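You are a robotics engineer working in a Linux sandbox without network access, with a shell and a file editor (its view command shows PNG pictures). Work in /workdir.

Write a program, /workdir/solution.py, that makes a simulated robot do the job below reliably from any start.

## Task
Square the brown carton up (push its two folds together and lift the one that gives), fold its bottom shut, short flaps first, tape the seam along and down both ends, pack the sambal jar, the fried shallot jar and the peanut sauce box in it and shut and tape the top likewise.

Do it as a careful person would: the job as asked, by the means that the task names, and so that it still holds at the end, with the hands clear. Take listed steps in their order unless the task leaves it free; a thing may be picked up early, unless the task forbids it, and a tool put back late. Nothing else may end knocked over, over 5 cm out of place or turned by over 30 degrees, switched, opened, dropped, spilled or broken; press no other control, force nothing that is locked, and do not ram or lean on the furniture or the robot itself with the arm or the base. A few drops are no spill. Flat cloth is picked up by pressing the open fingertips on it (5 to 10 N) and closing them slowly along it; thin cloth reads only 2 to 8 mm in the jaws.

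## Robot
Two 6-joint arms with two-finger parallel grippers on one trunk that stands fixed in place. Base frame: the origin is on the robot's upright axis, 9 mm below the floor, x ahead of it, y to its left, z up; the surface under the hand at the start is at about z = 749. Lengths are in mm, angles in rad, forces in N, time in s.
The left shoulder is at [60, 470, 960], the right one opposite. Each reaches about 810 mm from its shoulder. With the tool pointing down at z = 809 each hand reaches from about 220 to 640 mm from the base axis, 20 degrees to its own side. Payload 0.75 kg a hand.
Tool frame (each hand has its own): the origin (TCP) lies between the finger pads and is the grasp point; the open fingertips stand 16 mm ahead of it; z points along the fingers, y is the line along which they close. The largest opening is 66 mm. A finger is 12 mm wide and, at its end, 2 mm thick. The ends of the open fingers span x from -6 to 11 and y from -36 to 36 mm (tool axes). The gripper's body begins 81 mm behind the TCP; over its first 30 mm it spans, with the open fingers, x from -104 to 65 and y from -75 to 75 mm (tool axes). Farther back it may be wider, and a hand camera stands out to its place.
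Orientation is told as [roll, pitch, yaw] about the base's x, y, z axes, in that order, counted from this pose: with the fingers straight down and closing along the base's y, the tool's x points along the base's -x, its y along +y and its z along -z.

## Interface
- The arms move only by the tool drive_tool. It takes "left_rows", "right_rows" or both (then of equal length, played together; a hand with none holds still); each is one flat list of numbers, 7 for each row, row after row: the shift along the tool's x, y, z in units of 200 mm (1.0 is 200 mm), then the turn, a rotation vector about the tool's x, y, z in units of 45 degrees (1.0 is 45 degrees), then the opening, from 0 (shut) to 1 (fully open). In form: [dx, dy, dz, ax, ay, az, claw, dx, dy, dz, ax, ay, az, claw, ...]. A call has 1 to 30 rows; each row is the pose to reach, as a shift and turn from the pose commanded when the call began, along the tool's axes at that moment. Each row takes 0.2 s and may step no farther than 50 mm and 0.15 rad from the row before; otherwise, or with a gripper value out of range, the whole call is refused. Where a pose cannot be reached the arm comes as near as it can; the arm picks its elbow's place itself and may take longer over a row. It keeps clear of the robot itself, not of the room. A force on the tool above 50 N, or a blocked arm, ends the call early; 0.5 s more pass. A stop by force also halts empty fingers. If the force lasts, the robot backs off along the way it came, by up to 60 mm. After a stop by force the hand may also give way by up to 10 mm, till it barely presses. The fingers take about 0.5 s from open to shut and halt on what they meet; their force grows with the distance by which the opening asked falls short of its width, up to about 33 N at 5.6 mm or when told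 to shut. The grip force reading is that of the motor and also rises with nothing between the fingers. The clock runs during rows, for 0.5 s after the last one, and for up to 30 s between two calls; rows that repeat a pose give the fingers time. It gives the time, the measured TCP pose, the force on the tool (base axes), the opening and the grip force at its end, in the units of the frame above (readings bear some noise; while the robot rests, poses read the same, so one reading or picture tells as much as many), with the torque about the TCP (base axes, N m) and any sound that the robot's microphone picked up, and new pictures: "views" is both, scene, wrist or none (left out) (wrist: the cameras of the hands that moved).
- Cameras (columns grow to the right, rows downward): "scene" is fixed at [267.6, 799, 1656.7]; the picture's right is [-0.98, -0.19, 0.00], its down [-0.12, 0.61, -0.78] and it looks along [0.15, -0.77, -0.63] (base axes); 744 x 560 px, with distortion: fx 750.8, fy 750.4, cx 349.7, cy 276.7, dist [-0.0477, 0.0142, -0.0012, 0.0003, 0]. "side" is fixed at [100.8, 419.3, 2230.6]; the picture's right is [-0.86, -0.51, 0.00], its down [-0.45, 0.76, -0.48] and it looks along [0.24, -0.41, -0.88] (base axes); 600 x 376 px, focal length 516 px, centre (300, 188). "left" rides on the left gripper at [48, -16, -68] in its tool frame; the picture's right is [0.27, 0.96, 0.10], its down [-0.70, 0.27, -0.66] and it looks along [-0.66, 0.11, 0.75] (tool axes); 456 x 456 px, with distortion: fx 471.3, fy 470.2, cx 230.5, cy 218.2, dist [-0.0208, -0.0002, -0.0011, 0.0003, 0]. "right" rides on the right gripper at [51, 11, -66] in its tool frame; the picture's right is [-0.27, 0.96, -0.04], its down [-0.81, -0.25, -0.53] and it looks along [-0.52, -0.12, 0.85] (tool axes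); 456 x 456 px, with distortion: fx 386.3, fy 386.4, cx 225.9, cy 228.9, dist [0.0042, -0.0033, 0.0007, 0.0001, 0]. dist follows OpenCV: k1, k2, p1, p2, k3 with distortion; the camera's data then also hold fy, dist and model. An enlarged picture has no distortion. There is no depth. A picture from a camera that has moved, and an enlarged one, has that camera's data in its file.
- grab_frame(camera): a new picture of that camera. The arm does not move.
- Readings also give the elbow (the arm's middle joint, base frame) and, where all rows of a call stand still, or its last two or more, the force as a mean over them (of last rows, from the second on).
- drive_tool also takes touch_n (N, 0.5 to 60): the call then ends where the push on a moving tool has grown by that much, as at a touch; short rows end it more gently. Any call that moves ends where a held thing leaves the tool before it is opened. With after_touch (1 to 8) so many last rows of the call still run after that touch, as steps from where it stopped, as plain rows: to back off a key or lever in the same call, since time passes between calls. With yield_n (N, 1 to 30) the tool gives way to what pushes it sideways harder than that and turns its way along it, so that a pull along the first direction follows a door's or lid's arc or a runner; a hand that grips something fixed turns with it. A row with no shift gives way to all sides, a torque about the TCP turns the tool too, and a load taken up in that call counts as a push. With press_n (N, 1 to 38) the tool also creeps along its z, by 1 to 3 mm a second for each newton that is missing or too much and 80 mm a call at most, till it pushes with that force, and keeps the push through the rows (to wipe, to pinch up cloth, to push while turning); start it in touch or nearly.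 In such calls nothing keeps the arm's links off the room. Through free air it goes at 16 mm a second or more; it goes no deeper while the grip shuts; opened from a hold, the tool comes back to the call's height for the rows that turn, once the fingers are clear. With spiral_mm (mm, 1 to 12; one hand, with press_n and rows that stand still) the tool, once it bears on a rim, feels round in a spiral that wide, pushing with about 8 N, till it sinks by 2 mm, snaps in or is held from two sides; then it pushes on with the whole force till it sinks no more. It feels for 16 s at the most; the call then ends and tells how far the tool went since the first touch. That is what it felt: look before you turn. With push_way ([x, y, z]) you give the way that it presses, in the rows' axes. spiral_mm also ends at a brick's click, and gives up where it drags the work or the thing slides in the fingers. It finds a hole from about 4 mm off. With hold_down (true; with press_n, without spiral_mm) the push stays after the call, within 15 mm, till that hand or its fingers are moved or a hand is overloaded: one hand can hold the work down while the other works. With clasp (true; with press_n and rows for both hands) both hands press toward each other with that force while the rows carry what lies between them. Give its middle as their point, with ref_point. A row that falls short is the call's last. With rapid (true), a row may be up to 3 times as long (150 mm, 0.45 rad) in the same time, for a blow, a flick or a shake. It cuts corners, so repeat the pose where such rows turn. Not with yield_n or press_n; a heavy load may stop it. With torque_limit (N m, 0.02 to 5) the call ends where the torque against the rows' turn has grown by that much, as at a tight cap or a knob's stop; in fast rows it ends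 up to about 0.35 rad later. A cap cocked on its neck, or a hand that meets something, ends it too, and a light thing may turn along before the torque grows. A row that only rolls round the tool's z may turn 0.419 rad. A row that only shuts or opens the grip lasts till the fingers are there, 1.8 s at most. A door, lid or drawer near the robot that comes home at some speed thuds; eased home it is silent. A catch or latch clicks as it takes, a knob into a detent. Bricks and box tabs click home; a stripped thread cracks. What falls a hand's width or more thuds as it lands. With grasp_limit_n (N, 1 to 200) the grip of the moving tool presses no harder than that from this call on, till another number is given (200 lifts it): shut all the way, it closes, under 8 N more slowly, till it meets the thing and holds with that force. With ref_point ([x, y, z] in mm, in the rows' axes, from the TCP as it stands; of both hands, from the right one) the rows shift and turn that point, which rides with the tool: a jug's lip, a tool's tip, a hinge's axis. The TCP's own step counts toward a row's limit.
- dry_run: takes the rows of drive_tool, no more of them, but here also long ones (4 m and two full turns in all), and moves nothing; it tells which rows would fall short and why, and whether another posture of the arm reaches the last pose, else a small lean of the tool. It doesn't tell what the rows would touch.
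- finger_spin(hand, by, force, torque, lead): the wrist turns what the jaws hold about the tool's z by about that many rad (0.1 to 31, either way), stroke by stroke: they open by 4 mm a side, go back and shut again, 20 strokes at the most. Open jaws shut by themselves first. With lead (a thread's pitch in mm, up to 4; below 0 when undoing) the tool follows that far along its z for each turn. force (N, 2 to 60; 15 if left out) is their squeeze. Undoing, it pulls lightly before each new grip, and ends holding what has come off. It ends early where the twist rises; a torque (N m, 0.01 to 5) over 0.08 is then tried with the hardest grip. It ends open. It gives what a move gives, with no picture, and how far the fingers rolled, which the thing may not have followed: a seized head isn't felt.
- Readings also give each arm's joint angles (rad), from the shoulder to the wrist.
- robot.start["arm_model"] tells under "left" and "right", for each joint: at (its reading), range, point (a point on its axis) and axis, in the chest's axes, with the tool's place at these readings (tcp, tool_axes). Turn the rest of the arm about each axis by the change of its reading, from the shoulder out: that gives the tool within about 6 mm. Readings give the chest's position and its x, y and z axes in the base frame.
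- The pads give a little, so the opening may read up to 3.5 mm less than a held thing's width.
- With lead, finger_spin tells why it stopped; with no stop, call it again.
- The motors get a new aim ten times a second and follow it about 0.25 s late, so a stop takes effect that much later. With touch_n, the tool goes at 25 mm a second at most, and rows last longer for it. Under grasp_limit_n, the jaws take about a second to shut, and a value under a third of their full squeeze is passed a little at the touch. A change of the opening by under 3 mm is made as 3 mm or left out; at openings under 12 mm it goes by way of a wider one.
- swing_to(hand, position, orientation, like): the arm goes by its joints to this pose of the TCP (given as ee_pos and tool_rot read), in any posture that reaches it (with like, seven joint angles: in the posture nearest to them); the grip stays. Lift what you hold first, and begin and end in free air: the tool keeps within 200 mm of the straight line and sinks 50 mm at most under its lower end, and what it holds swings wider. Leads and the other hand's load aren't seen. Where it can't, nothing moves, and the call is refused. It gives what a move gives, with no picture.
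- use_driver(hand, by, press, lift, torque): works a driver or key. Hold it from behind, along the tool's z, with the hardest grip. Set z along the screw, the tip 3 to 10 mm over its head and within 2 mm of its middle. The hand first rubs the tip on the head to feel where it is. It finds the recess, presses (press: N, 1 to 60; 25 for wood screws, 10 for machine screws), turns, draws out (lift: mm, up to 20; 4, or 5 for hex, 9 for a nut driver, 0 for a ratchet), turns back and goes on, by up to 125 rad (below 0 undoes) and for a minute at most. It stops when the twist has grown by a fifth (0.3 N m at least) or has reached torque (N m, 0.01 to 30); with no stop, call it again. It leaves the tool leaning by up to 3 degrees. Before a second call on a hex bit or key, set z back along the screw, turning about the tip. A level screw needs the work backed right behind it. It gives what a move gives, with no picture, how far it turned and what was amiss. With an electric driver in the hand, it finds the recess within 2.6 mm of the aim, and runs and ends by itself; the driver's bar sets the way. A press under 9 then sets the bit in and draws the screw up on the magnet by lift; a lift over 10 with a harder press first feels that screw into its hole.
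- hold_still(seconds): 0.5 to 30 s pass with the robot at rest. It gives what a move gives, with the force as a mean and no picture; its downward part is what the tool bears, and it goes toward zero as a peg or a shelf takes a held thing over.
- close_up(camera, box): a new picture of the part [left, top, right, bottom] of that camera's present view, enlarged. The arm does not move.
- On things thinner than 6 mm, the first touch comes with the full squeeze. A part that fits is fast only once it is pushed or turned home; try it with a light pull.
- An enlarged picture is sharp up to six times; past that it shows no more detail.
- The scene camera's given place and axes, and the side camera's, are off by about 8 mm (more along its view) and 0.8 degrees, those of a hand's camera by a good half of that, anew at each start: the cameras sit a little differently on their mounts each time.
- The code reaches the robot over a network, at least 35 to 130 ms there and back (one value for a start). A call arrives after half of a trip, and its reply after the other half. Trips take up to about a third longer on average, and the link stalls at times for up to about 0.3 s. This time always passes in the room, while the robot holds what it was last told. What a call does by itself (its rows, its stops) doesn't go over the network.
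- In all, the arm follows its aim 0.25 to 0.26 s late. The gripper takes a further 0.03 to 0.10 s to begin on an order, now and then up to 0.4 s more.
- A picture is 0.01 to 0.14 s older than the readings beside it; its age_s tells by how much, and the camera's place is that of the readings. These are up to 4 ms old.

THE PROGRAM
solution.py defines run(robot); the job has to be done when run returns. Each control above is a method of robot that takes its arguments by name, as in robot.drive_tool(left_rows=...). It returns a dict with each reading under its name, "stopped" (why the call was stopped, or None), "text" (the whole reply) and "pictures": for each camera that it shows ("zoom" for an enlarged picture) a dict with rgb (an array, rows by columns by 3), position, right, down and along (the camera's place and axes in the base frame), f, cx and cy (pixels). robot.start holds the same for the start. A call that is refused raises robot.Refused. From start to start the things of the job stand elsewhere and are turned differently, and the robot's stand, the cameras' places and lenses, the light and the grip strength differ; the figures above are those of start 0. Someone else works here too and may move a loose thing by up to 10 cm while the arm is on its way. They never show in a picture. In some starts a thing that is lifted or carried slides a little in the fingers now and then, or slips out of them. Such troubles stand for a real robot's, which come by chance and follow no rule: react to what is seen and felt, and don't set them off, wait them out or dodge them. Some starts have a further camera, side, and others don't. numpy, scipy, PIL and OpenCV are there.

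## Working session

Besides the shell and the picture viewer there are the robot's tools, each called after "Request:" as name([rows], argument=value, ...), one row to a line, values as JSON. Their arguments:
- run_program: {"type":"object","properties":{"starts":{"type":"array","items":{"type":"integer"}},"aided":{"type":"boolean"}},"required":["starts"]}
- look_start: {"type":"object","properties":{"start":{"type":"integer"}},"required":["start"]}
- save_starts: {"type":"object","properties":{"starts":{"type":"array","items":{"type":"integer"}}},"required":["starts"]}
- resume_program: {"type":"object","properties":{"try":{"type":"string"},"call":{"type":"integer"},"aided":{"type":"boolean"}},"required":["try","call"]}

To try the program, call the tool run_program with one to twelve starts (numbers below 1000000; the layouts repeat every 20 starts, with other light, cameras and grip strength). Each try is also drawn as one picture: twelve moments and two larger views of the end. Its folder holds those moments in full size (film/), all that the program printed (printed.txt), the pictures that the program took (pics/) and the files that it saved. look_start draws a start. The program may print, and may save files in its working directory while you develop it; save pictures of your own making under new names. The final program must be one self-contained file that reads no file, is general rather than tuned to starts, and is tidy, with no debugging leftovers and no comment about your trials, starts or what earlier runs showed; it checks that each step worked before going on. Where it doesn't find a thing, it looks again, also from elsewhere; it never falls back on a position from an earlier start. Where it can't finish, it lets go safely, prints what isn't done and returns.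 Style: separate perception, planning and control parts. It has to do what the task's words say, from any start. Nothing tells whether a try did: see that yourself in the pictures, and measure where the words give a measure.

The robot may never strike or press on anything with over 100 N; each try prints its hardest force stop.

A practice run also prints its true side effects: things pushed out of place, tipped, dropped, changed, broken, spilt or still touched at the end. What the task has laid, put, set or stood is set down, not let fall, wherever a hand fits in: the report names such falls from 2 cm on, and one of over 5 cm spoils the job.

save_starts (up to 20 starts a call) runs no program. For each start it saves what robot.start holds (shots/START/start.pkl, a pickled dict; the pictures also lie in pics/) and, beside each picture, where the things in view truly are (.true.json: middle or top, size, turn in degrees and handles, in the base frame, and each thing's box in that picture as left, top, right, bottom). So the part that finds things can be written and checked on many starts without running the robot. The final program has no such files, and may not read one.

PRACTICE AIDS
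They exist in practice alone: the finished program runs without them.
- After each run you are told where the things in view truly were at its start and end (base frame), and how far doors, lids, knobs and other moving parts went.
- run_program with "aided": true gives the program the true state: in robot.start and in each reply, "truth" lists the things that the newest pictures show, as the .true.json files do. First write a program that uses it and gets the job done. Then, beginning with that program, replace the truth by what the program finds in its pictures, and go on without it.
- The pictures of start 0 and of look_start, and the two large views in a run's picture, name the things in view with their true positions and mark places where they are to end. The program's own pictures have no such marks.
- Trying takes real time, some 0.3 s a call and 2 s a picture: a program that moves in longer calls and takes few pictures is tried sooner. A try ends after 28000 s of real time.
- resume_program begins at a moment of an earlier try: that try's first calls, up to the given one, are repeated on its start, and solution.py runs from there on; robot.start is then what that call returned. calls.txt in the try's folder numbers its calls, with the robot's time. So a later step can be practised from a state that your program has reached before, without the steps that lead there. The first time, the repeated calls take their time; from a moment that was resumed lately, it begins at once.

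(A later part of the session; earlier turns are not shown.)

```bash
cd /workdir && cat src/g_route.py src/h2_eyes.py src/j_job.py
```

```text
# ======================================================================================
# Planning: clearance and routes through free air
# ======================================================================================

TRUNK = Box.spanning((-400, -700, 0), (182, 700, 838))
ROOM = [TRUNK,
        Box.spanning((-900, -2000, 0), (-130, 2000, 3000)),
        Box.spanning((-900, -2000, 1480), (2000, 2000, 3000)),
        Box.spanning((-900, -2000, 0), (2000, -870, 3000)),
        Box.spanning((-900, 870, 0), (2000, 2000, 3000)),
        Box.spanning((780, -2000, 0), (2000, 2000, 3000)),
        Box.spanning((710, -2000, 1000), (2000, 2000, 3000))]
# Until the table is surveyed, the arms keep high over it, and higher still over its back.
TABLE_HEIGHT = 741.
UNSURVEYED = [Box.spanning((150, -1200, 0), (1500, 900, 850)), Box.spanning((620, -800, 0), (1500, 400, 1040))]
# The parts of the table (middle, half widths) in which things are looked for.
GOODS_AREA, GUN_AREA = ((470, 120), (290, 420)), ((460, -520), (290, 420))
# Places (x, y) at which the hands look in the survey, and the headings of their looks in degrees.
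SURVEY = {"left": [(350, 420, 20), (560, 420, 50), (600, 240, -20), (430, 80, -40)],
          "right": [(420, -640, -20), (600, -380, 0), (580, -120, 40)]}


class Space:
    """What one arm has to keep clear of: boxes, and the other arm in a posture."""

    ARM_GAP = 15.

    def __init__(self, rig, hand, boxes, other=None, opening=None, held=None):
        self.arm, drive, rest = rig.arms[hand], rig.drives[hand], rig.drives[OTHER[hand]]
        self.boxes = ROOM + list(boxes)
        self.opening = rig.opening(hand) if opening is None else opening
        self.held = drive.held if held is None else held
        centres, radii = rig.arms[OTHER[hand]].spheres(rest.goal if other is None else other,
                                                       rig.opening(OTHER[hand]), rest.held)
        self.other = centres[0], radii + self.ARM_GAP

    def clearances(self, postures):
        """For each posture, how far each of the arm's spheres is from anything."""
        centres, radii = self.arm.spheres(postures, self.opening, self.held)
        others, sizes = self.other
        square = (centres ** 2).sum(-1)[..., None] - 2 * centres @ others.T + (others ** 2).sum(-1)
        nearest = (np.sqrt(np.maximum(square, 0)) - sizes).min(-1)
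        for box in self.boxes:
            nearest = np.minimum(nearest, box.distance(centres))
        return nearest - radii

    def clearance(self, postures):
        return self.clearances(postures).min()

    def rate(self, poses, room=20.):
        """How well the arm can go through some poses (up to 1; below 0, not at all), and in which posture it begins.

        The rating falls near the joints' ends and with less room than this round the arm.
        """
        best = (-np.inf, None)
        for q in self.arm.postures(poses[0]):
            path = self.arm.follow(q, poses[1:], 30.)
            if path is not None and self.arm.unfolded(path).all():
                ease = min(self.arm.leeway(path).min() / .3, self.clearance(path) / room, 1)
                if ease * (1 if q[4] > 0 else .7) > best[0]:
                    best = (ease * (1 if q[4] > 0 else .7), q)
        return best

    def route(self, start, goal, margin=25.):
        """A joint path that keeps the margin, or near its ends as much as they have themselves."""
        ends = np.array([start, goal])
        at_ends = self.clearances(ends)
        places = self.arm.spheres(ends, self.opening, self.held)[0]
        weights = vec(600, 600, 450, 250, 300, 150) + (0 if self.held is None else 100)

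        def line(a, b):
            return np.linspace(a, b, int(norm((b - a) * weights) / 22) + 2)

        def free(a, b):
            path = line(a, b)
            for postures in (path[4::8], path):
                if len(postures):
                    centres = self.arm.spheres(postures, self.opening, self.held)[0]
                    need = np.minimum(*(c - 1.5 + .2 * norm(centres - p) for c, p in zip(at_ends, places)))
                    if (self.clearances(postures) < np.minimum(need, margin)).any():
                        return False
                    if not self.arm.unfolded(postures).all():
                        return False
            return True

        corners = [start, goal] if free(start, goal) else self._search(start, goal, free, weights)
        return np.concatenate([line(a, b) for a, b in itertools.pairwise(corners)])

    def _search(self, start, goal, free, weights):
        """Corners of a free path, from two random trees grown toward each other."""
        random = np.random.default_rng(0)
        spread = vec(.5, .7, .7, .8, .7, .6)
        low = np.maximum(np.minimum(start, goal) - spread, np.maximum(self.arm.low + .05, [-9, -9, .4, -9, -9, -9]))
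        high = np.minimum(np.maximum(start, goal) + spread, self.arm.high - .05)
        low[4] = max(low[4], min(.25, start[4], goal[4]))
        trees = [[[start]], [[goal]]]
        for tree in trees:
            pose = self.arm.tool(tree[0][0])
            for away, distance in itertools.product((UP, -pose[:3, 2]), (50, 120)):
                q = self.arm.joints(shift(distance * away) @ pose, tree[0][0])
                if q is not None and free(tree[0][0], q):
                    tree.append(tree[0] + [q])

        def nearest(tree, q):
            return min(tree, key=lambda branch: norm((branch[-1] - q) * weights))

        for turn in range(2500):
            target = random.uniform(low, high)
            branch = nearest(trees[turn % 2], target)
            q = branch[-1] + (target - branch[-1]) * min(1, random.uniform(40, 300) / norm((target - branch[-1]) * weights))
            if not free(branch[-1], q):
                continue
            trees[turn % 2].append(branch + [q])
            meeting = nearest(trees[1 - turn % 2], q)
            if free(q, meeting[-1]):
                corners = (branch + [q] + meeting[::-1])[::-1 if turn % 2 else 1]
                for _ in range(50):
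                    (i, a), (j, b) = (divmod(t, 1) for t in np.sort(random.uniform(0, len(corners) - 1, 2)))
                    i, j = int(i), int(j)
                    a, b = (corners[k] + t * (corners[k + 1] - corners[k]) for k, t in ((i, a), (j, b)))
                    if i < j and free(a, b):
                        corners = corners[:i + 1] + [a, b] + corners[j + 1:]
                return corners
        raise Trouble(f"the {self.arm.hand} arm finds no free way")


def travel(rig, hand, posture, boxes, speed=220.):
    """Take an arm through free air to a posture."""
    if np.abs(posture - rig.drives[hand].goal).max() > 1e-3:
        rig.traverse(hand, Space(rig, hand, boxes).route(rig.drives[hand].goal, posture), speed)


def viewpoint(cameras, space, target, ray, distance):
    """A free posture in which a hand's camera looks at a point, about along a ray and from a distance, or None."""
    random, arm = np.random.default_rng(0), space.arm
    back, upright = inv(cameras.mount(arm.hand)), UP + unit(level(target - arm.shoulder))
    for spread in np.linspace(0, 1, 600):
        look = unit(ray + .4 * spread * random.normal(size=3))
        camera = frame(aim(look, y=upright + 8 * spread * random.normal(size=3)),
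                       target - distance * (1 + .2 * spread * random.normal()) * look)
        q = arm.joints(camera @ spin(0, -.1) @ back)
        if q is not None and arm.leeway(q) > .12 and abs(q[3]) < 1.9 and arm.unfolded(q) and space.clearance(q) > 40:
            return q
    return None


def viewpoints(cameras, space, target, seed, count=60):
    """Random free postures in which a hand's camera looks at a point from above."""
    random, arm, found = np.random.default_rng(seed), space.arm, []
    back = inv(cameras.mount(arm.hand))
    for _ in range(60 * count):
        ray = unit(random.normal(size=3))
        if ray[2] > -.55:
            continue
        camera = frame(aim(ray, x=random.normal(size=3)), target - random.uniform(330, 560) * ray)
        q = arm.joints(camera @ spin(0, -.1) @ back)
        if q is not None and arm.leeway(q) > .12 and abs(q[3]) < 1.7 and abs(q[5]) < 2.2 \
                and arm.unfolded(q) and space.clearance(q) > 45:
            found.append(q)
            if len(found) == count:
                break
    return np.reshape(found, (-1, 6))


def most_varied(postures, count, first):
    """Some postures that differ most from each other, in an order that keeps the ways short."""
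    weights = vec(1.5, 1.5, 1.5, 1, 1.5, .7)
    chosen = list(postures[:1])
    while len(chosen) < min(count, len(postures)):
        chosen.append(max(postures, key=lambda q: norm((np.array(chosen) - q) * weights).min()))
    tour = [first]
    while chosen:
        tour.append(chosen.pop(int(np.argmin(norm(np.array(chosen) - tour[-1])))))
    return tour[1:]


# ======================================================================================
# Control: looking
# ======================================================================================

class Eyes:
    """Takes the cameras to where they see the things, and keeps the scene up to date."""

    def __init__(self, rig):
        self.rig, self.cameras, self.scene = rig, Cameras(rig, rig.robot.start), Scene(TABLE_HEIGHT, UNSURVEYED)
        self.last_carton, self.doubted = None, {}

    def rest(self, *hands):
        for hand in hands:
            travel(self.rig, hand, self.rig.arms[hand].joints(REST[hand]), self.scene.boxes())

    def _space(self, hand):
        return Space(self.rig, hand, self.scene.boxes(), opening=OPENING)

    def _view_from(self, hand, posture):
        """A list with the hand's view from a posture; empty if it does not get there."""
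        try:
            travel(self.rig, hand, posture, self.scene.boxes())
        except Trouble:
            return []
        self.rig.open(hand, OPENING)
        return [self.cameras.take(hand)]

    def _look(self, hand, target, ray, distance):
        posture = viewpoint(self.cameras, self._space(hand), target, ray, distance)
        return [] if posture is None else self._view_from(hand, posture)

    def _overview(self, target, radius):
        """Enlarged views from those fixed cameras that see a point."""
        cameras = self.cameras
        return [cameras.enlarge(name, target, radius) for name, wide in cameras.wide.items()
                if cameras.mask_robot(cameras.place(wide)).shows(target)]

    def _search(self, name, hand, place, find, views=()):
        """What a function finds in some views. While it finds nothing, a hand looks at a place from ever other sides."""
        outward = heading(place - self.rig.arms[hand].shoulder)
        found = find(views) if views else None
        for turn, tilt, distance in ((0, 10, 480), (50, 35, 520), (-50, 35, 520), (0, 45, 600)):
            if found is None:
                views = self._look(hand, place, lean(along(outward + rad(turn)), rad(tilt)), distance)
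                views += self._overview(place, 260)
                found = find(views) if views else None
        require(found is not None, f"the {name} is not to be seen")
        return found

    # ---- At the start

    def calibrate(self):
        """Look at the flat carton from all round till all cameras agree on it; gives those views."""
        rig, cameras, scene = self.rig, self.cameras, self.scene

        def find(views):
            return next((pose for pose in (find_blank(view, scene.table) for view in views) if pose is not None), None)

        for seed in range(4):
            self.rest(*HANDS)
            place = station(SQUARING, scene.table)[:3, 3] - 150 * Y
            pose = self._search("carton", "right", place, find, [cameras.take(name) for name in cameras.wide])
            self.rest("right")
            before, views = self._overview(pose[:3, 3], 260), []
            for hand in HANDS:
                postures = viewpoints(cameras, self._space(hand), pose[:3, 3], seed)
                for posture in most_varied(postures, 7 + seed, rig.drives[hand].goal):
                    views += self._view_from(hand, posture)
                self.rest(hand)
            pose, good = calibrate(cameras, before + views + self._overview(pose[:3, 3], 260), pose)
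            count = collections.Counter(view.camera for view in good)
            if all(count[hand] >= 5 for hand in HANDS) and all(count[name] != 1 for name in cameras.wide):
                scene.table, scene.carton = pose[2, 3], Carton.lying(pose @ shift(-Blank.OFFSET * X), Blank.SKEW)
                self.last_carton = copy.deepcopy(scene.carton)
                return good
        raise Trouble("the cameras do not agree on the flat carton")

    def survey(self):
        """Find the things, the table's edges and what else stands on it."""
        scene, around = self.scene, self.calibrate()
        views = [self.cameras.take(name) for name in self.cameras.wide]
        for hand in HANDS:
            for x, y, toward in SURVEY[hand]:
                views += self._look(hand, vec(x, y, scene.table), lean(along(rad(toward)), rad(18)), 540)
            self.rest(hand)
        self.find_goods(views)
        self.find_gun(views)
        things = [scene.carton.base(scene.table), scene.gun.pose, *(good.pose for good in scene.goods.values())]
        scene.corner = find_table_corner(views, np.array(things)[:, :3, 3])
        known = [scene.carton.bounds(), *scene.gun.boxes(), *(good.box() for good in scene.goods.values())]
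        scene.fixtures = find_fixtures(views + around, scene.corner, known)

    # ---- Finding things anew

    def _last_place(self, names):
        known = [self.scene.goods[name].pose[:3, 3] for name in names if name in self.scene.goods]
        return np.mean(known, 0) if known else vec(*GOODS_AREA[0], self.scene.table)

    def find_goods(self, views=()):
        """Find the goods that are not packed yet."""
        jars = [name for name in JARS if name not in self.scene.packed]
        if jars:
            self.find_jars(jars, views)
        if BOX not in self.scene.packed:
            self.find_box(views)

    def find_jars(self, names, views):
        scene = self.scene

        def find(views):
            jars = [jar for jar in find_jars(views, vec(*GOODS_AREA[0], scene.table), GOODS_AREA[1])
                    if scene.carton.bounds().distance(jar.box().pose[:3, 3]) > 0]
            return sorted(jars[:len(names)], key=lambda jar: -redness(views, jar)) if len(jars) >= len(names) else None

        for name, jar in zip(names, self._search(" or the ".join(names), "left", self._last_place(names), find, views)):
            scene.goods[name] = replace(jar, name=name)

    def find_box(self, views=()):
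        find = functools.partial(find_box, place=vec(*GOODS_AREA[0], self.scene.table), half=GOODS_AREA[1])
        self.scene.goods[BOX] = self._search(BOX, "left", self._last_place([BOX]), find, views)

    def find_packed(self, name):
        """Find a good in the carton, where it was set down."""
        good, others = self.scene.goods[name], self.scene.boxes("table", name)
        self.scene.goods[name] = self._search(
            name, "left", good.pose[:3, 3], lambda views: find_near(Sight(views, good.pose[:3, 3], others), good))

    def find_gun(self, views=()):
        scene, middle = self.scene, vec(*GUN_AREA[0], self.scene.table)
        find = functools.partial(find_gun, place=middle, half=GUN_AREA[1])
        scene.gun = self._search("tape gun", "right", scene.gun.pose[:3, 3] if scene.gun else middle, find, views)

    def find_carton(self):
        """Find the carton and its shape: as it is meant to be now, or as it was last seen. Gives the views of it."""
        scene = self.scene
        middle = scene.carton.bounds().pose[:3, 3]
        for turn, tilt, distance in ((72, 42, 430), (45, 30, 520), (95, 25, 480)):
            views = [view for hand in HANDS
                     for view in self._look(hand, middle, lean(along(END[hand] * rad(turn)), rad(tilt)), distance)]
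            views += self._overview(middle, 230)
            carton = views and find_carton(views, [scene.carton, self.last_carton], scene.boxes("table", "carton"))
            if carton:
                scene.carton, self.last_carton = carton, copy.deepcopy(carton)
                return views
        raise Trouble("the carton is not to be seen")

    def review(self):
        self.find_carton()
        self.find_goods()
        self.find_gun()

    # ---- A last look from close by, before a hand takes hold

    def _confirm(self, name, thing, views):
        """A thing as some views have it. One that they miss is doubted, unless it has since been found in the same place."""
        found = find_near(Sight(views, thing.pose[:3, 3]), thing)
        if found is None and (name not in self.doubted or gap(self.doubted[name], thing.pose)[0] > 8):
            self.doubted[name] = thing.pose
            raise Trouble(f"the {name} is not where it was")
        return found or thing

    def check_good(self, name, hand):
        self.scene.goods[name] = self._confirm(name, self.scene.goods[name], [self.cameras.take(hand)])
        return self.scene.goods[name]

    def check_gun(self):
        self.scene.gun = self._confirm("tape gun", self.scene.gun, [self.cameras.take("right")])
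        return self.scene.gun

    def check_carton(self, *hands):
        carton = self.scene.carton
        self._confirm("carton", carton, [*map(self.cameras.take, hands), *self._overview(carton.pose[:3, 3], 230)])

# ======================================================================================
# The job
# ======================================================================================

class Job:
    TRIES = 6

    def __init__(self, robot):
        self.rig = Rig(robot)
        self.eyes = Eyes(self.rig)
        self.scene, self.skills = self.eyes.scene, Skills(self.rig, self.eyes)
        self.seams = 0

    def steps(self):
        """Each step's name, the test that tells whether it is done, and what does it."""
        scene = self.scene
        return [("find the things", lambda: scene.corner is not None, self.survey),
                ("set the goods aside", lambda: not plan_parking(scene, self.rig.arms["left"]), self.set_goods_aside),
                ("square the carton up", lambda: abs(scene.carton.skew) < rad(14), self.square_up),
                ("stand it bottom up", lambda: scene.carton.standing(), self.turn_bottom_up),
                ("fold its bottom shut", lambda: scene.carton.folded(), self.fold),
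                ("tape its bottom", lambda: self.seams > 0, self.tape),
                ("stand it upright", lambda: scene.carton.shut(LOWER), self.turn_upright),
                ("open its top", lambda: scene.carton.flaps[UPPER, NEAR] < rad(-30), self.open_up),
                ("pack the jars and the box", lambda: not scene.loose_goods(), self.pack),
                ("fold its top shut", lambda: scene.carton.folded(), self.fold),
                ("tape its top", lambda: self.seams > 1, self.tape),
                ("put the tape gun back", lambda: close_to(scene.gun.pose, scene.gun_home, 25, 15), self.put_gun_back),
                ("take the hands clear", lambda: all(close_to(self.rig.tool(h), REST[h], 50, 30) for h in HANDS), self.stand_clear)]

    def achieve(self, name, done, act):
        for _ in range(self.TRIES):
            if done():
                return
            try:
                act()
            except Trouble as trouble:
                print(f"Trying to {name}: {trouble}")
                self.skills.back_off()
                if self.scene.corner is not None:
                    self.eyes.review()
        require(done(), f"{self.TRIES} tries to {name} failed")

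    def survey(self):
        for hand in HANDS:
            self.rig.restart(hand)
        self.eyes.survey()

    def set_goods_aside(self):
        """Move the goods out of the work zone and to the left hand, which packs them."""
        scene, skills = self.scene, self.skills
        self.eyes.rest("right")
        for there in plan_parking(scene, self.rig.arms["left"]):
            plan = plan_carry(skills.space("left", there.name), scene.goods[there.name], there)
            for _ in range(2):
                if plan.rating < .12:
                    self.bring_nearer(there.name)
                    plan = plan_carry(skills.space("left", there.name), scene.goods[there.name], there)
            skills.carry(plan)
        self.eyes.find_goods()

    def bring_nearer(self, name):
        """Bring a good that the left hand cannot grasp toward it."""
        good, space = self.scene.goods[name], self.skills.space("right", name)
        plans = (plan_carry(space, good, there) for there in handover_spots(self.scene, good))
        plan = next((plan for plan in plans if plan.rating > .12), None)
        self.eyes.rest("left")
        if plan:
            self.skills.carry(plan)
            self.eyes.rest("right")
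        else:
            require(name == BOX, f"neither hand reaches the {name}")
            self.skills.pull_box()
            self.eyes.rest("right")
            self.eyes.find_box()

    def set_gun_aside(self):
        goal = plan_gun_aside(self.scene)
        if not close_to(goal, self.scene.gun.pose, 15, 10):
            self.skills.slide_gun(goal)
            self.eyes.find_gun()

    def bring_carton(self, place):
        """See to it that the carton is at a place."""
        scene = self.scene
        self.set_gun_aside()
        for _ in range(4):
            if close_to(scene.carton.base(0), station(place, 0), 25, 9):
                return
            if scene.carton.skew > rad(70):
                self.eyes.rest("left")
                self.skills.drag_carton()
            else:
                self.skills.shift_carton(station(place, 0) @ inv(scene.carton.base(0)) @ scene.carton.pose)
            self.eyes.find_carton()
        raise Trouble("the carton does not get to its place")

    def square_up(self):
        self.bring_carton(SQUARING)
        self.skills.square_carton()
        self.eyes.find_carton()

    def turn_bottom_up(self):
        self.skills.clasp_carton(station(FOLDING, self.scene.table + Carton.RIM), [-np.pi / 2], 40, (UP, 10 * Y))
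        self.eyes.find_carton()

    def fold(self):
        self.bring_carton(FOLDING)
        self.skills.fold_flaps()
        self.eyes.find_carton()

    def tape(self):
        self.bring_carton(TAPING)
        heard_whole = self.skills.tape_seam()
        self.eyes.find_gun()
        views = self.eyes.find_carton()
        require(self.scene.carton.shut(UPPER), "the tape does not hold the flaps down")
        require(heard_whole or tape_contrast(views, self.scene.carton).min() > .05, "the tape has a gap")
        self.seams += 1

    def turn_upright(self):
        self.set_gun_aside()
        goal = station(FOLDING, self.scene.table + Carton.OUTER[2]) @ spin(0, np.pi)
        self.skills.clasp_carton(goal, [np.pi, -np.pi], 40, (Y, -15 * UP))
        self.scene.carton = self.scene.carton.turned_over()
        self.eyes.find_carton()

    def open_up(self):
        self.bring_carton(FOLDING)
        self.skills.open_near_flap()
        self.eyes.find_carton()

    def pack(self):
        scene = self.scene
        for name, slot in zip((BOX, *JARS), (0, 1, -1)):
            if name not in scene.packed:
                self.bring_carton(FOLDING)
                self.eyes.rest("right")
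                plan = plan_packing(self.skills.space("left", name, opening=56), scene.carton, scene.goods[name], slot)
                if plan.pick.rating < .05:
                    self.set_goods_aside()
                    return
                self.skills.carry(plan)
                self.eyes.find_packed(name)
                scene.packed.append(name)
                self.eyes.find_carton()

    def put_gun_back(self):
        self.bring_carton(FOLDING)
        self.skills.slide_gun(self.scene.gun_home)
        self.eyes.find_gun()

    def stand_clear(self):
        self.eyes.rest(*HANDS)


def run(robot):
    job = Job(robot)
    steps = job.steps()
    try:
        while steps:
            job.achieve(*steps[0])
            del steps[0]
        print("Done: the carton is packed and taped shut.")
    except (Trouble, robot.Refused) as trouble:
        print(f"Giving up, as {trouble}. Not done: {', '.join(name for name, _, _ in steps)}.")
        with contextlib.suppress(Trouble, robot.Refused):
            job.skills.back_off()
            job.stand_clear()
```

```bash
cd /workdir && cat src/d_vision.py src/e_calib.py | head -400
```

```text
# ======================================================================================
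# Perception: pictures, edges and model fitting
# ======================================================================================

COLOUR_AXES = np.array([[.33, .33, .33], [1.2, -1.2, 0], [.6, .6, -1.2]], np.float32)
WARMTH = np.float32([0, .5, 1])              # red against blue, from those axes


def camera_pose(picture):
    U, _, V = np.linalg.svd(np.c_[picture["right"], picture["down"], picture["along"]])
    return frame(U @ V, picture["position"])


def sample(image, pixels, mode=cv2.INTER_LINEAR):
    """An image's values at pixels given in an array of any shape; zero outside it."""
    flat = np.asarray(pixels, np.float32).reshape(-1, 2)
    grid = np.resize(flat, (len(flat) // 1024 + 1, 1024, 2))
    values = cv2.remap(image, grid, None, mode).reshape((-1,) + image.shape[2:])
    return values[:len(flat)].reshape(np.shape(pixels)[:-1] + image.shape[2:])


def edge_directions(colour, shown, blur):
    """Directions across an image's edges, as vectors of the doubled angle with a length of up to one."""
    turned = ((cv2.Sobel(colour, -1, 1, 0) + 1j * cv2.Sobel(colour, -1, 0, 1)) ** 2).sum(2) / 16
    size = np.abs(turned) + 1e-9
    turned = turned / size * np.clip((np.sqrt(size) - .02) / .08, 0, 1) * cv2.erode(shown.astype(np.uint8), np.ones((3, 3)))
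    return cv2.GaussianBlur(np.dstack([turned.real, turned.imag]).astype(np.float32), (0, 0), blur)


class View:
    """A picture with its camera's lens and pose, and a mask of what the robot leaves clear."""

    def __init__(self, picture, camera, joints=None):
        self.camera, self.joints = camera, joints
        self.rgb = np.ascontiguousarray(picture["rgb"])
        self.focal = vec(picture["f"], picture.get("fy", picture["f"]))
        self.centre = vec(picture["cx"], picture["cy"]) - .5
        self.dist = np.array(picture.get("dist", np.zeros(5)), float)
        self.told = self.pose = camera_pose(picture)
        self.colour = cv2.GaussianBlur(self.rgb.astype(np.float32) @ COLOUR_AXES.T, (0, 0), .6)
        self.set_clear(np.ones(self.rgb.shape[:2], np.uint8))

    def set_clear(self, clear):
        self.room = cv2.distanceTransform(np.pad(clear, 1), cv2.DIST_L2, 3)[1:-1, 1:-1].copy()

    @property
    def eye(self):
        return self.pose[:3, 3]

    def depth(self, points):
        return (points - self.eye) @ self.pose[:3, 2]

    def pixel_size(self, points):
        return np.maximum(self.depth(points), 1) / self.focal[0]

    def project(self, points):
        d = (points - self.eye) @ self.pose[:3, :3]
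        x, y = np.moveaxis(d[..., :2] / np.maximum(d[..., 2:], 1), -1, 0)
        k1, k2, p1, p2, _ = self.dist
        r = x * x + y * y
        near, grow = r < 1, 1 + k1 * np.minimum(r, 1) + k2 * np.minimum(r, 1) ** 2
        return self.centre + self.focal * np.stack([x * grow + near * (2 * p1 * x * y + p2 * (r + 2 * x * x)),
                                                    y * grow + near * (2 * p2 * x * y + p1 * (r + 2 * y * y))], -1)

    def rays(self, pixels):
        flat = (np.reshape(pixels, (-1, 1, 2)) - self.centre) / self.focal
        flat = cv2.undistortPoints(flat, np.eye(3), self.dist).reshape(-1, 2)
        return unit(np.c_[flat, np.ones(len(flat))] @ self.pose[:3, :3].T).reshape(np.shape(pixels)[:-1] + (3,))

    def on_level(self, pixels, z):
        rays = self.rays(pixels)
        return self.eye + rays * (z - self.eye[2]) / np.minimum(rays[..., 2:], -1e-3)

    def shows(self, points, margin=2.):
        return (sample(self.room, self.project(points)) > margin) & (self.depth(points) > 20)

    def outline(self, points, tangents):
        """Pixels of edge points, and unit normals of the edges there."""
        pixels = self.project(points)
        return pixels, unit(self.project(points + tangents) - pixels)[..., ::-1] * [1, -1]

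    def tones(self, soften):
        """The picture in logarithmic brightness and tints, in which light and shade differ little."""
        return cv2.GaussianBlur(np.log(self.rgb.astype(np.float32) + 25) @ COLOUR_AXES.T, (0, 0), soften)

    def cover(self, mask, centres, radii):
        """Blank in a mask the hull of some spheres."""
        front = self.depth(centres) > 12
        if front.any():
            ring = np.array([self.pose[:3, :3] @ along(a) for a in np.arange(8) * np.pi / 4])
            pixels = self.project(centres[front, None] + radii[front, None, None] * ring).reshape(-1, 2)
            cv2.fillConvexPoly(mask, cv2.convexHull(np.clip(pixels, -8000, 8000).astype(np.int32)), 0)


class Cameras:
    """Takes pictures and gives them their calibrated poses."""

    def __init__(self, rig, start):
        self.rig = rig
        pictures = start["pictures"]
        self.wide = {name: View(pictures[name], name) for name in ("scene", "side") if name in pictures}
        self.fix = {name: np.zeros(6) for name in self.wide}
        self.lens = {h: View(pictures[h], h) for h in HANDS}
        self.on_tool = {h: inv(rig.arms[h].read_pose(start)) @ self.lens[h].told for h in HANDS}

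    def mount(self, hand):
        told, error = self.on_tool[hand], self.rig.arms[hand].mount
        return frame(error[:3, :3] @ told[:3, :3], told[:3, 3] + error[:3, 3])

    def place(self, view):
        """Set a view's pose by the calibration as it stands."""
        if view.camera in HANDS:
            view.pose = self.rig.arms[view.camera].tool(view.joints) @ self.mount(view.camera)
        else:
            view.pose = view.told @ nudge(self.fix[view.camera])
        return view

    def _view(self, picture, camera):
        view = View(picture, camera)
        if camera in HANDS:
            view.joints = self.rig.arms[camera].ideal_joints(view.told @ inv(self.on_tool[camera]),
                                                             self.rig.joints(camera))
        return self.mask_robot(self.place(view))

    def mask_robot(self, view):
        clear = np.ones(view.rgb.shape[:2], np.uint8)
        for hand, arm in self.rig.arms.items():
            frames = arm.links(self.rig.joints(hand))
            parts = arm.parts(self.rig.opening(hand))
            for link, spheres in parts[-2:] if hand == view.camera else parts:
                view.cover(clear, apply(frames[link], spheres[:, :3]), spheres[:, 3] + 3)
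        view.set_clear(clear)
        return view

    def take(self, camera):
        return self._view(self.rig.robot.grab_frame(camera=camera)["pictures"][camera], camera)

    def enlarge(self, camera, point, radius):
        """An enlarged picture of a fixed camera round a point."""
        wide = self.place(self.wide[camera])
        size = vec(*wide.rgb.shape[1::-1])
        half = size / size[1] * np.clip(radius / wide.pixel_size(point), size[1] / 12, size[1] / 2)
        middle = np.clip(wide.project(point), half, size - half)
        box = [int(v) for v in (*(middle - half), *(middle + half))]
        return self._view(self.rig.robot.close_up(camera=camera, box=box)["pictures"]["zoom"], camera)


def solve(residuals, start, scale, softness, mean=None, rounds=2, trust=.5):
    """Robust least squares with a prior (mean, scale) on the unknowns; gives them and their spread."""
    mean = start if mean is None else mean
    z, eye = (start - mean) / scale, np.eye(len(start))
    for _ in range(rounds):
        r = residuals(mean + z * scale)
        J = np.array([(residuals(mean + (z + 1e-3 * e) * scale) - r) / 1e-3 for e in eye]).T
        step = 0 * z
        for _ in range(12):
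            weight = trust / (1 + ((r + J @ step) / softness) ** 2)
            H = J.T @ (J * weight[:, None]) + eye
            step = np.linalg.solve(H, -J.T @ (weight * r) - z)
        z = z + step
    residuals(mean + z * scale)
    return mean + z * scale, np.sqrt(np.diag(np.linalg.inv(H))) * scale


class Edges:
    """The picture's edges that lie nearest to a model's edge points, within a reach (pixels).

    With innermost, the first strong edge from the model's inside outward is taken instead.
    """

    def __init__(self, view, points, tangents, reach, visible=True, innermost=False, weakest=2.5):
        self.view = view
        pixels, normals = view.outline(points, tangents)
        self.shown = view.shows(points, reach + 1) & visible
        pixels, normals = pixels[self.shown], normals[self.shown]
        offsets = np.arange(-reach - 1, reach + 1.01, .5)
        across = pixels[:, None] + offsets[:, None] * normals[:, None]
        profile = np.mean([sample(view.colour, across + t * normals[:, None, ::-1] * [1, -1], cv2.INTER_CUBIC)
                           for t in (-3, -1.5, 0, 1.5, 3)], 0)
        slope = norm(profile[:, 2:] - profile[:, :-2])
        before, here, after, offsets = slope[:, :-2], slope[:, 1:-1], slope[:, 2:], offsets[2:-2]
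        floor = np.maximum(weakest, (.4 if innermost else .15) * here.max(1, keepdims=True))
        peak = (here >= before) & (here > after) & (here > floor)
        best = (peak if innermost else peak * np.sqrt(here) * np.exp(-2 * (offsets / reach) ** 2)).argmax(1)
        a, b, c = (v[np.arange(len(best)), best] for v in (before, here, after))
        offset = offsets[best] + .25 * (a - c) / np.minimum(a - 2 * b + c, -1e-6)
        found = peak.any(1)
        self.index = np.flatnonzero(self.shown)[found]
        self.normals = normals[found]
        self.pixels = (pixels + normals * offset[:, None])[found]

    def misses(self, points):
        return ((self.view.project(points[self.index]) - self.pixels) * self.normals).sum(1)

    def hits(self, points, within=1.):
        return int((np.abs(self.misses(points)) < within).sum())


class Plan:
    """A level grid of square cells, into which views are redrawn as seen from above."""

    def __init__(self, middle, half, cell):
        self.cell = cell
        xs, ys = (np.arange(-h, h, cell) for h in half)
        self.points = np.stack(np.broadcast_arrays(xs[None], ys[:, None], 0.), -1) + middle

    def draw(self, view, image):
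        return sample(image, view.project(self.points))

    def edge_field(self, view, blur):
        soften = np.clip(.4 * self.cell / view.pixel_size(self.points.mean((0, 1))), .5, 4)
        return edge_directions(self.draw(view, view.tones(soften)), view.shows(self.points), blur / self.cell)

    def match(self, image, pattern, yaws, scales=(1.,)):
        """Best (score, pose, scale) of a pattern: a function of yaw that gives points and their weights."""
        best = (-np.inf, None, None)
        for yaw, scale in itertools.product(yaws, scales):
            points, weights = pattern(yaw)
            cells = np.round(points[:, :2] * scale / self.cell).astype(int)
            half = np.abs(cells).max(0)
            kernel = np.zeros((2 * half[1] + 1, 2 * half[0] + 1, image.shape[2]), np.float32)
            np.add.at(kernel, (cells[:, 1] + half[1], cells[:, 0] + half[0]), weights)
            score = sum(cv2.filter2D(image[..., c], -1, kernel[..., c], borderType=cv2.BORDER_CONSTANT)
                        for c in range(image.shape[2]))
            row, column = np.unravel_index(score.argmax(), score.shape)
            if score[row, column] / len(points) > best[0]:
                best = (score[row, column] / len(points), planar(*self.points[row, column], yaw), scale)
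        return best


def segments(lines, spacing):
    """Points and tangents along straight lines."""
    points, tangents = [], []
    for a, b in np.asarray(lines, float):
        count = max(1, int(norm(b - a) / spacing))
        points.append(a + (b - a) * ((np.arange(count) + .5) / count)[:, None])
        tangents.append(np.tile(unit(b - a), (count, 1)))
    return np.concatenate(points), np.concatenate(tangents)


def edge_pattern(points, tangents):
    def pattern(yaw):
        doubled = 2 * (np.arctan2(tangents[:, 1], tangents[:, 0]) + yaw + np.pi / 2)
        return apply(spin(2, yaw), points), np.c_[np.cos(doubled), np.sin(doubled)]
    return pattern


# ======================================================================================
# Perception: the flat carton, and calibration of arms and cameras on it
# ======================================================================================

class Blank:
    """The flat carton's upper outline. Its frame lies on the table under its middle, with x
    from the short panel's fold to the long panel's."""

    TOP, HALF = 12., vec(170.5, 119.3)
    OFFSET, SKEW = 70., rad(88)      # from the middle of the wall underneath; the short walls' lean

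    def __init__(self):
        def short(x, y):
            return x, y, 7.2 + .035 * (x + 170)

        def long(x, y):
            return x, y, self.TOP

        lines = [(short(-170.3, -42), short(-170.3, 42)), (long(170.5, 46), long(170.5, -46))]
        for corners in ([short(-167.2, 46), short(-167.2, 115.3), short(-32.8, 115.3), short(-32.8, 48)],
                        [long(-27.3, 50), long(-27.3, 119.3), long(167.2, 119.3), long(167.2, 50)]):
            mirrored = [(x, -y, z) for x, y, z in corners[::-1]]
            lines += [*itertools.pairwise(corners), *itertools.pairwise(mirrored)]
        self.points, self.tangents = segments(lines, 6)

    def edges(self, view, pose, reach):
        return Edges(view, apply(pose, self.points), self.tangents @ pose[:3, :3].T, reach, innermost=True)

    def agreement(self, view, pose):
        """How many outline points lie on edges of a view, and what share of those shown."""
        edges = self.edges(view, pose, 2.5)
        hits = edges.hits(apply(pose, self.points))
        return hits, hits / max(1, edges.shown.sum())

    def search(self, view, middle, half, yaws, scales, blur):
        """Pixels of the outline's best match in a view, with the pose that it has there."""
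        plan = Plan(middle + self.TOP * UP, half, 4.)
        _, pose, scale = plan.match(plan.edge_field(view, blur), edge_pattern(self.points, self.tangents), yaws, scales)
        pose = shift(-self.TOP * UP) @ pose
        return view.project(apply(pose, self.points * [scale, scale, 1])), pose

    def sight(self, view, pose, doubt):
        """Shift and turn a view until the carton at this pose lies on its edges; tells whether it does."""
        told, points, error = view.pose, apply(pose, self.points), np.zeros(6)

        def moved(v):
            view.pose = told @ nudge(v)
            return view

        for span, blur in ((12, 6), (4, 3.5)):
            pixels, _ = self.search(view, pose[:3, 3], (340, 340), heading(pose[:, 0]) + rad(np.linspace(-span, span, 9)),
                                    (.94, .97, 1., 1.03, 1.06), blur)
            error, _ = solve(lambda v: (moved(v).project(points) - pixels).ravel(), error, doubt, 30,
                             mean=np.zeros(6), rounds=3, trust=.005)
        for reach in (10, 7, 5, 3):
            edges = self.edges(view, pose, reach)
            error, _ = solve(lambda v: moved(v) and edges.misses(points), error, doubt, reach / 6, mean=np.zeros(6))
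        hits, share = self.agreement(view, pose)
        return hits > 70 and share > .6 and np.abs(error / doubt).max() < 4.5


BLANK = Blank()
FIXED_DOUBT = vec(8, 8, 14, .014, .014, .014)
HAND_DOUBT = vec(10, 10, 10, .06, .06, .06)


def find_blank(view, table):
    """Rough pose of the flat carton anywhere before the robot, or None."""
    told = view.pose
    _, pose = BLANK.search(view, vec(450, -150, table), (420, 640), rad(np.arange(0, 360, 3)), (1.,), 5)
    seen = BLANK.sight(view, pose, HAND_DOUBT)
    view.pose = told
    return pose if seen else None


def calibrate(cameras, views, pose, pose_doubt=vec(25, 25, 15, .05)):
    """Fit the errors of both arms and of the fixed cameras, and the flat carton's pose, to views of it.

    Gives that pose and the views that agree with the result.
    """
    arms, fixed = cameras.rig.arms, list(cameras.fix)
    scales = [pose_doubt, *[Arm.ERROR_SCALE] * 2, *[FIXED_DOUBT] * len(fixed)]
    scale, cuts = np.concatenate(scales), np.cumsum([len(s) for s in scales])[:-1]

    def adopt(unknowns):
        change, *errors = np.split(unknowns, cuts)
        for hand, error in zip(HANDS, errors):
            arms[hand].set_error(error)
        cameras.fix.update(zip(fixed, errors[2:]))
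        return pose @ planar(*change)

    def fit(unknowns, found, softness):
        def misses(v):
            points = apply(adopt(v), BLANK.points)
            return np.concatenate([cameras.place(e.view) and e.misses(points) for e in found])
        return solve(misses, unknowns, scale, softness, mean=0 * scale)[0]

    unknowns, good = 0 * scale, []
    for _ in range(3):
        now = adopt(unknowns)
        good = [v for v in views if cameras.place(v) in good or BLANK.sight(v, now, HAND_DOUBT)]
        if not good:
            break
        found = [BLANK.edges(v, now, 3) for v in good]
        for softness in (20, 3, .7):
            unknowns = fit(unknowns, found, softness)
        good = [v for v in views if BLANK.agreement(cameras.place(v), adopt(unknowns))[1] > .5]
        if len(good) == len(views):
            break
    if good:
        unknowns = fit(unknowns, [BLANK.edges(v, adopt(unknowns), 2.5) for v in good], .4)
    return adopt(unknowns), good
```

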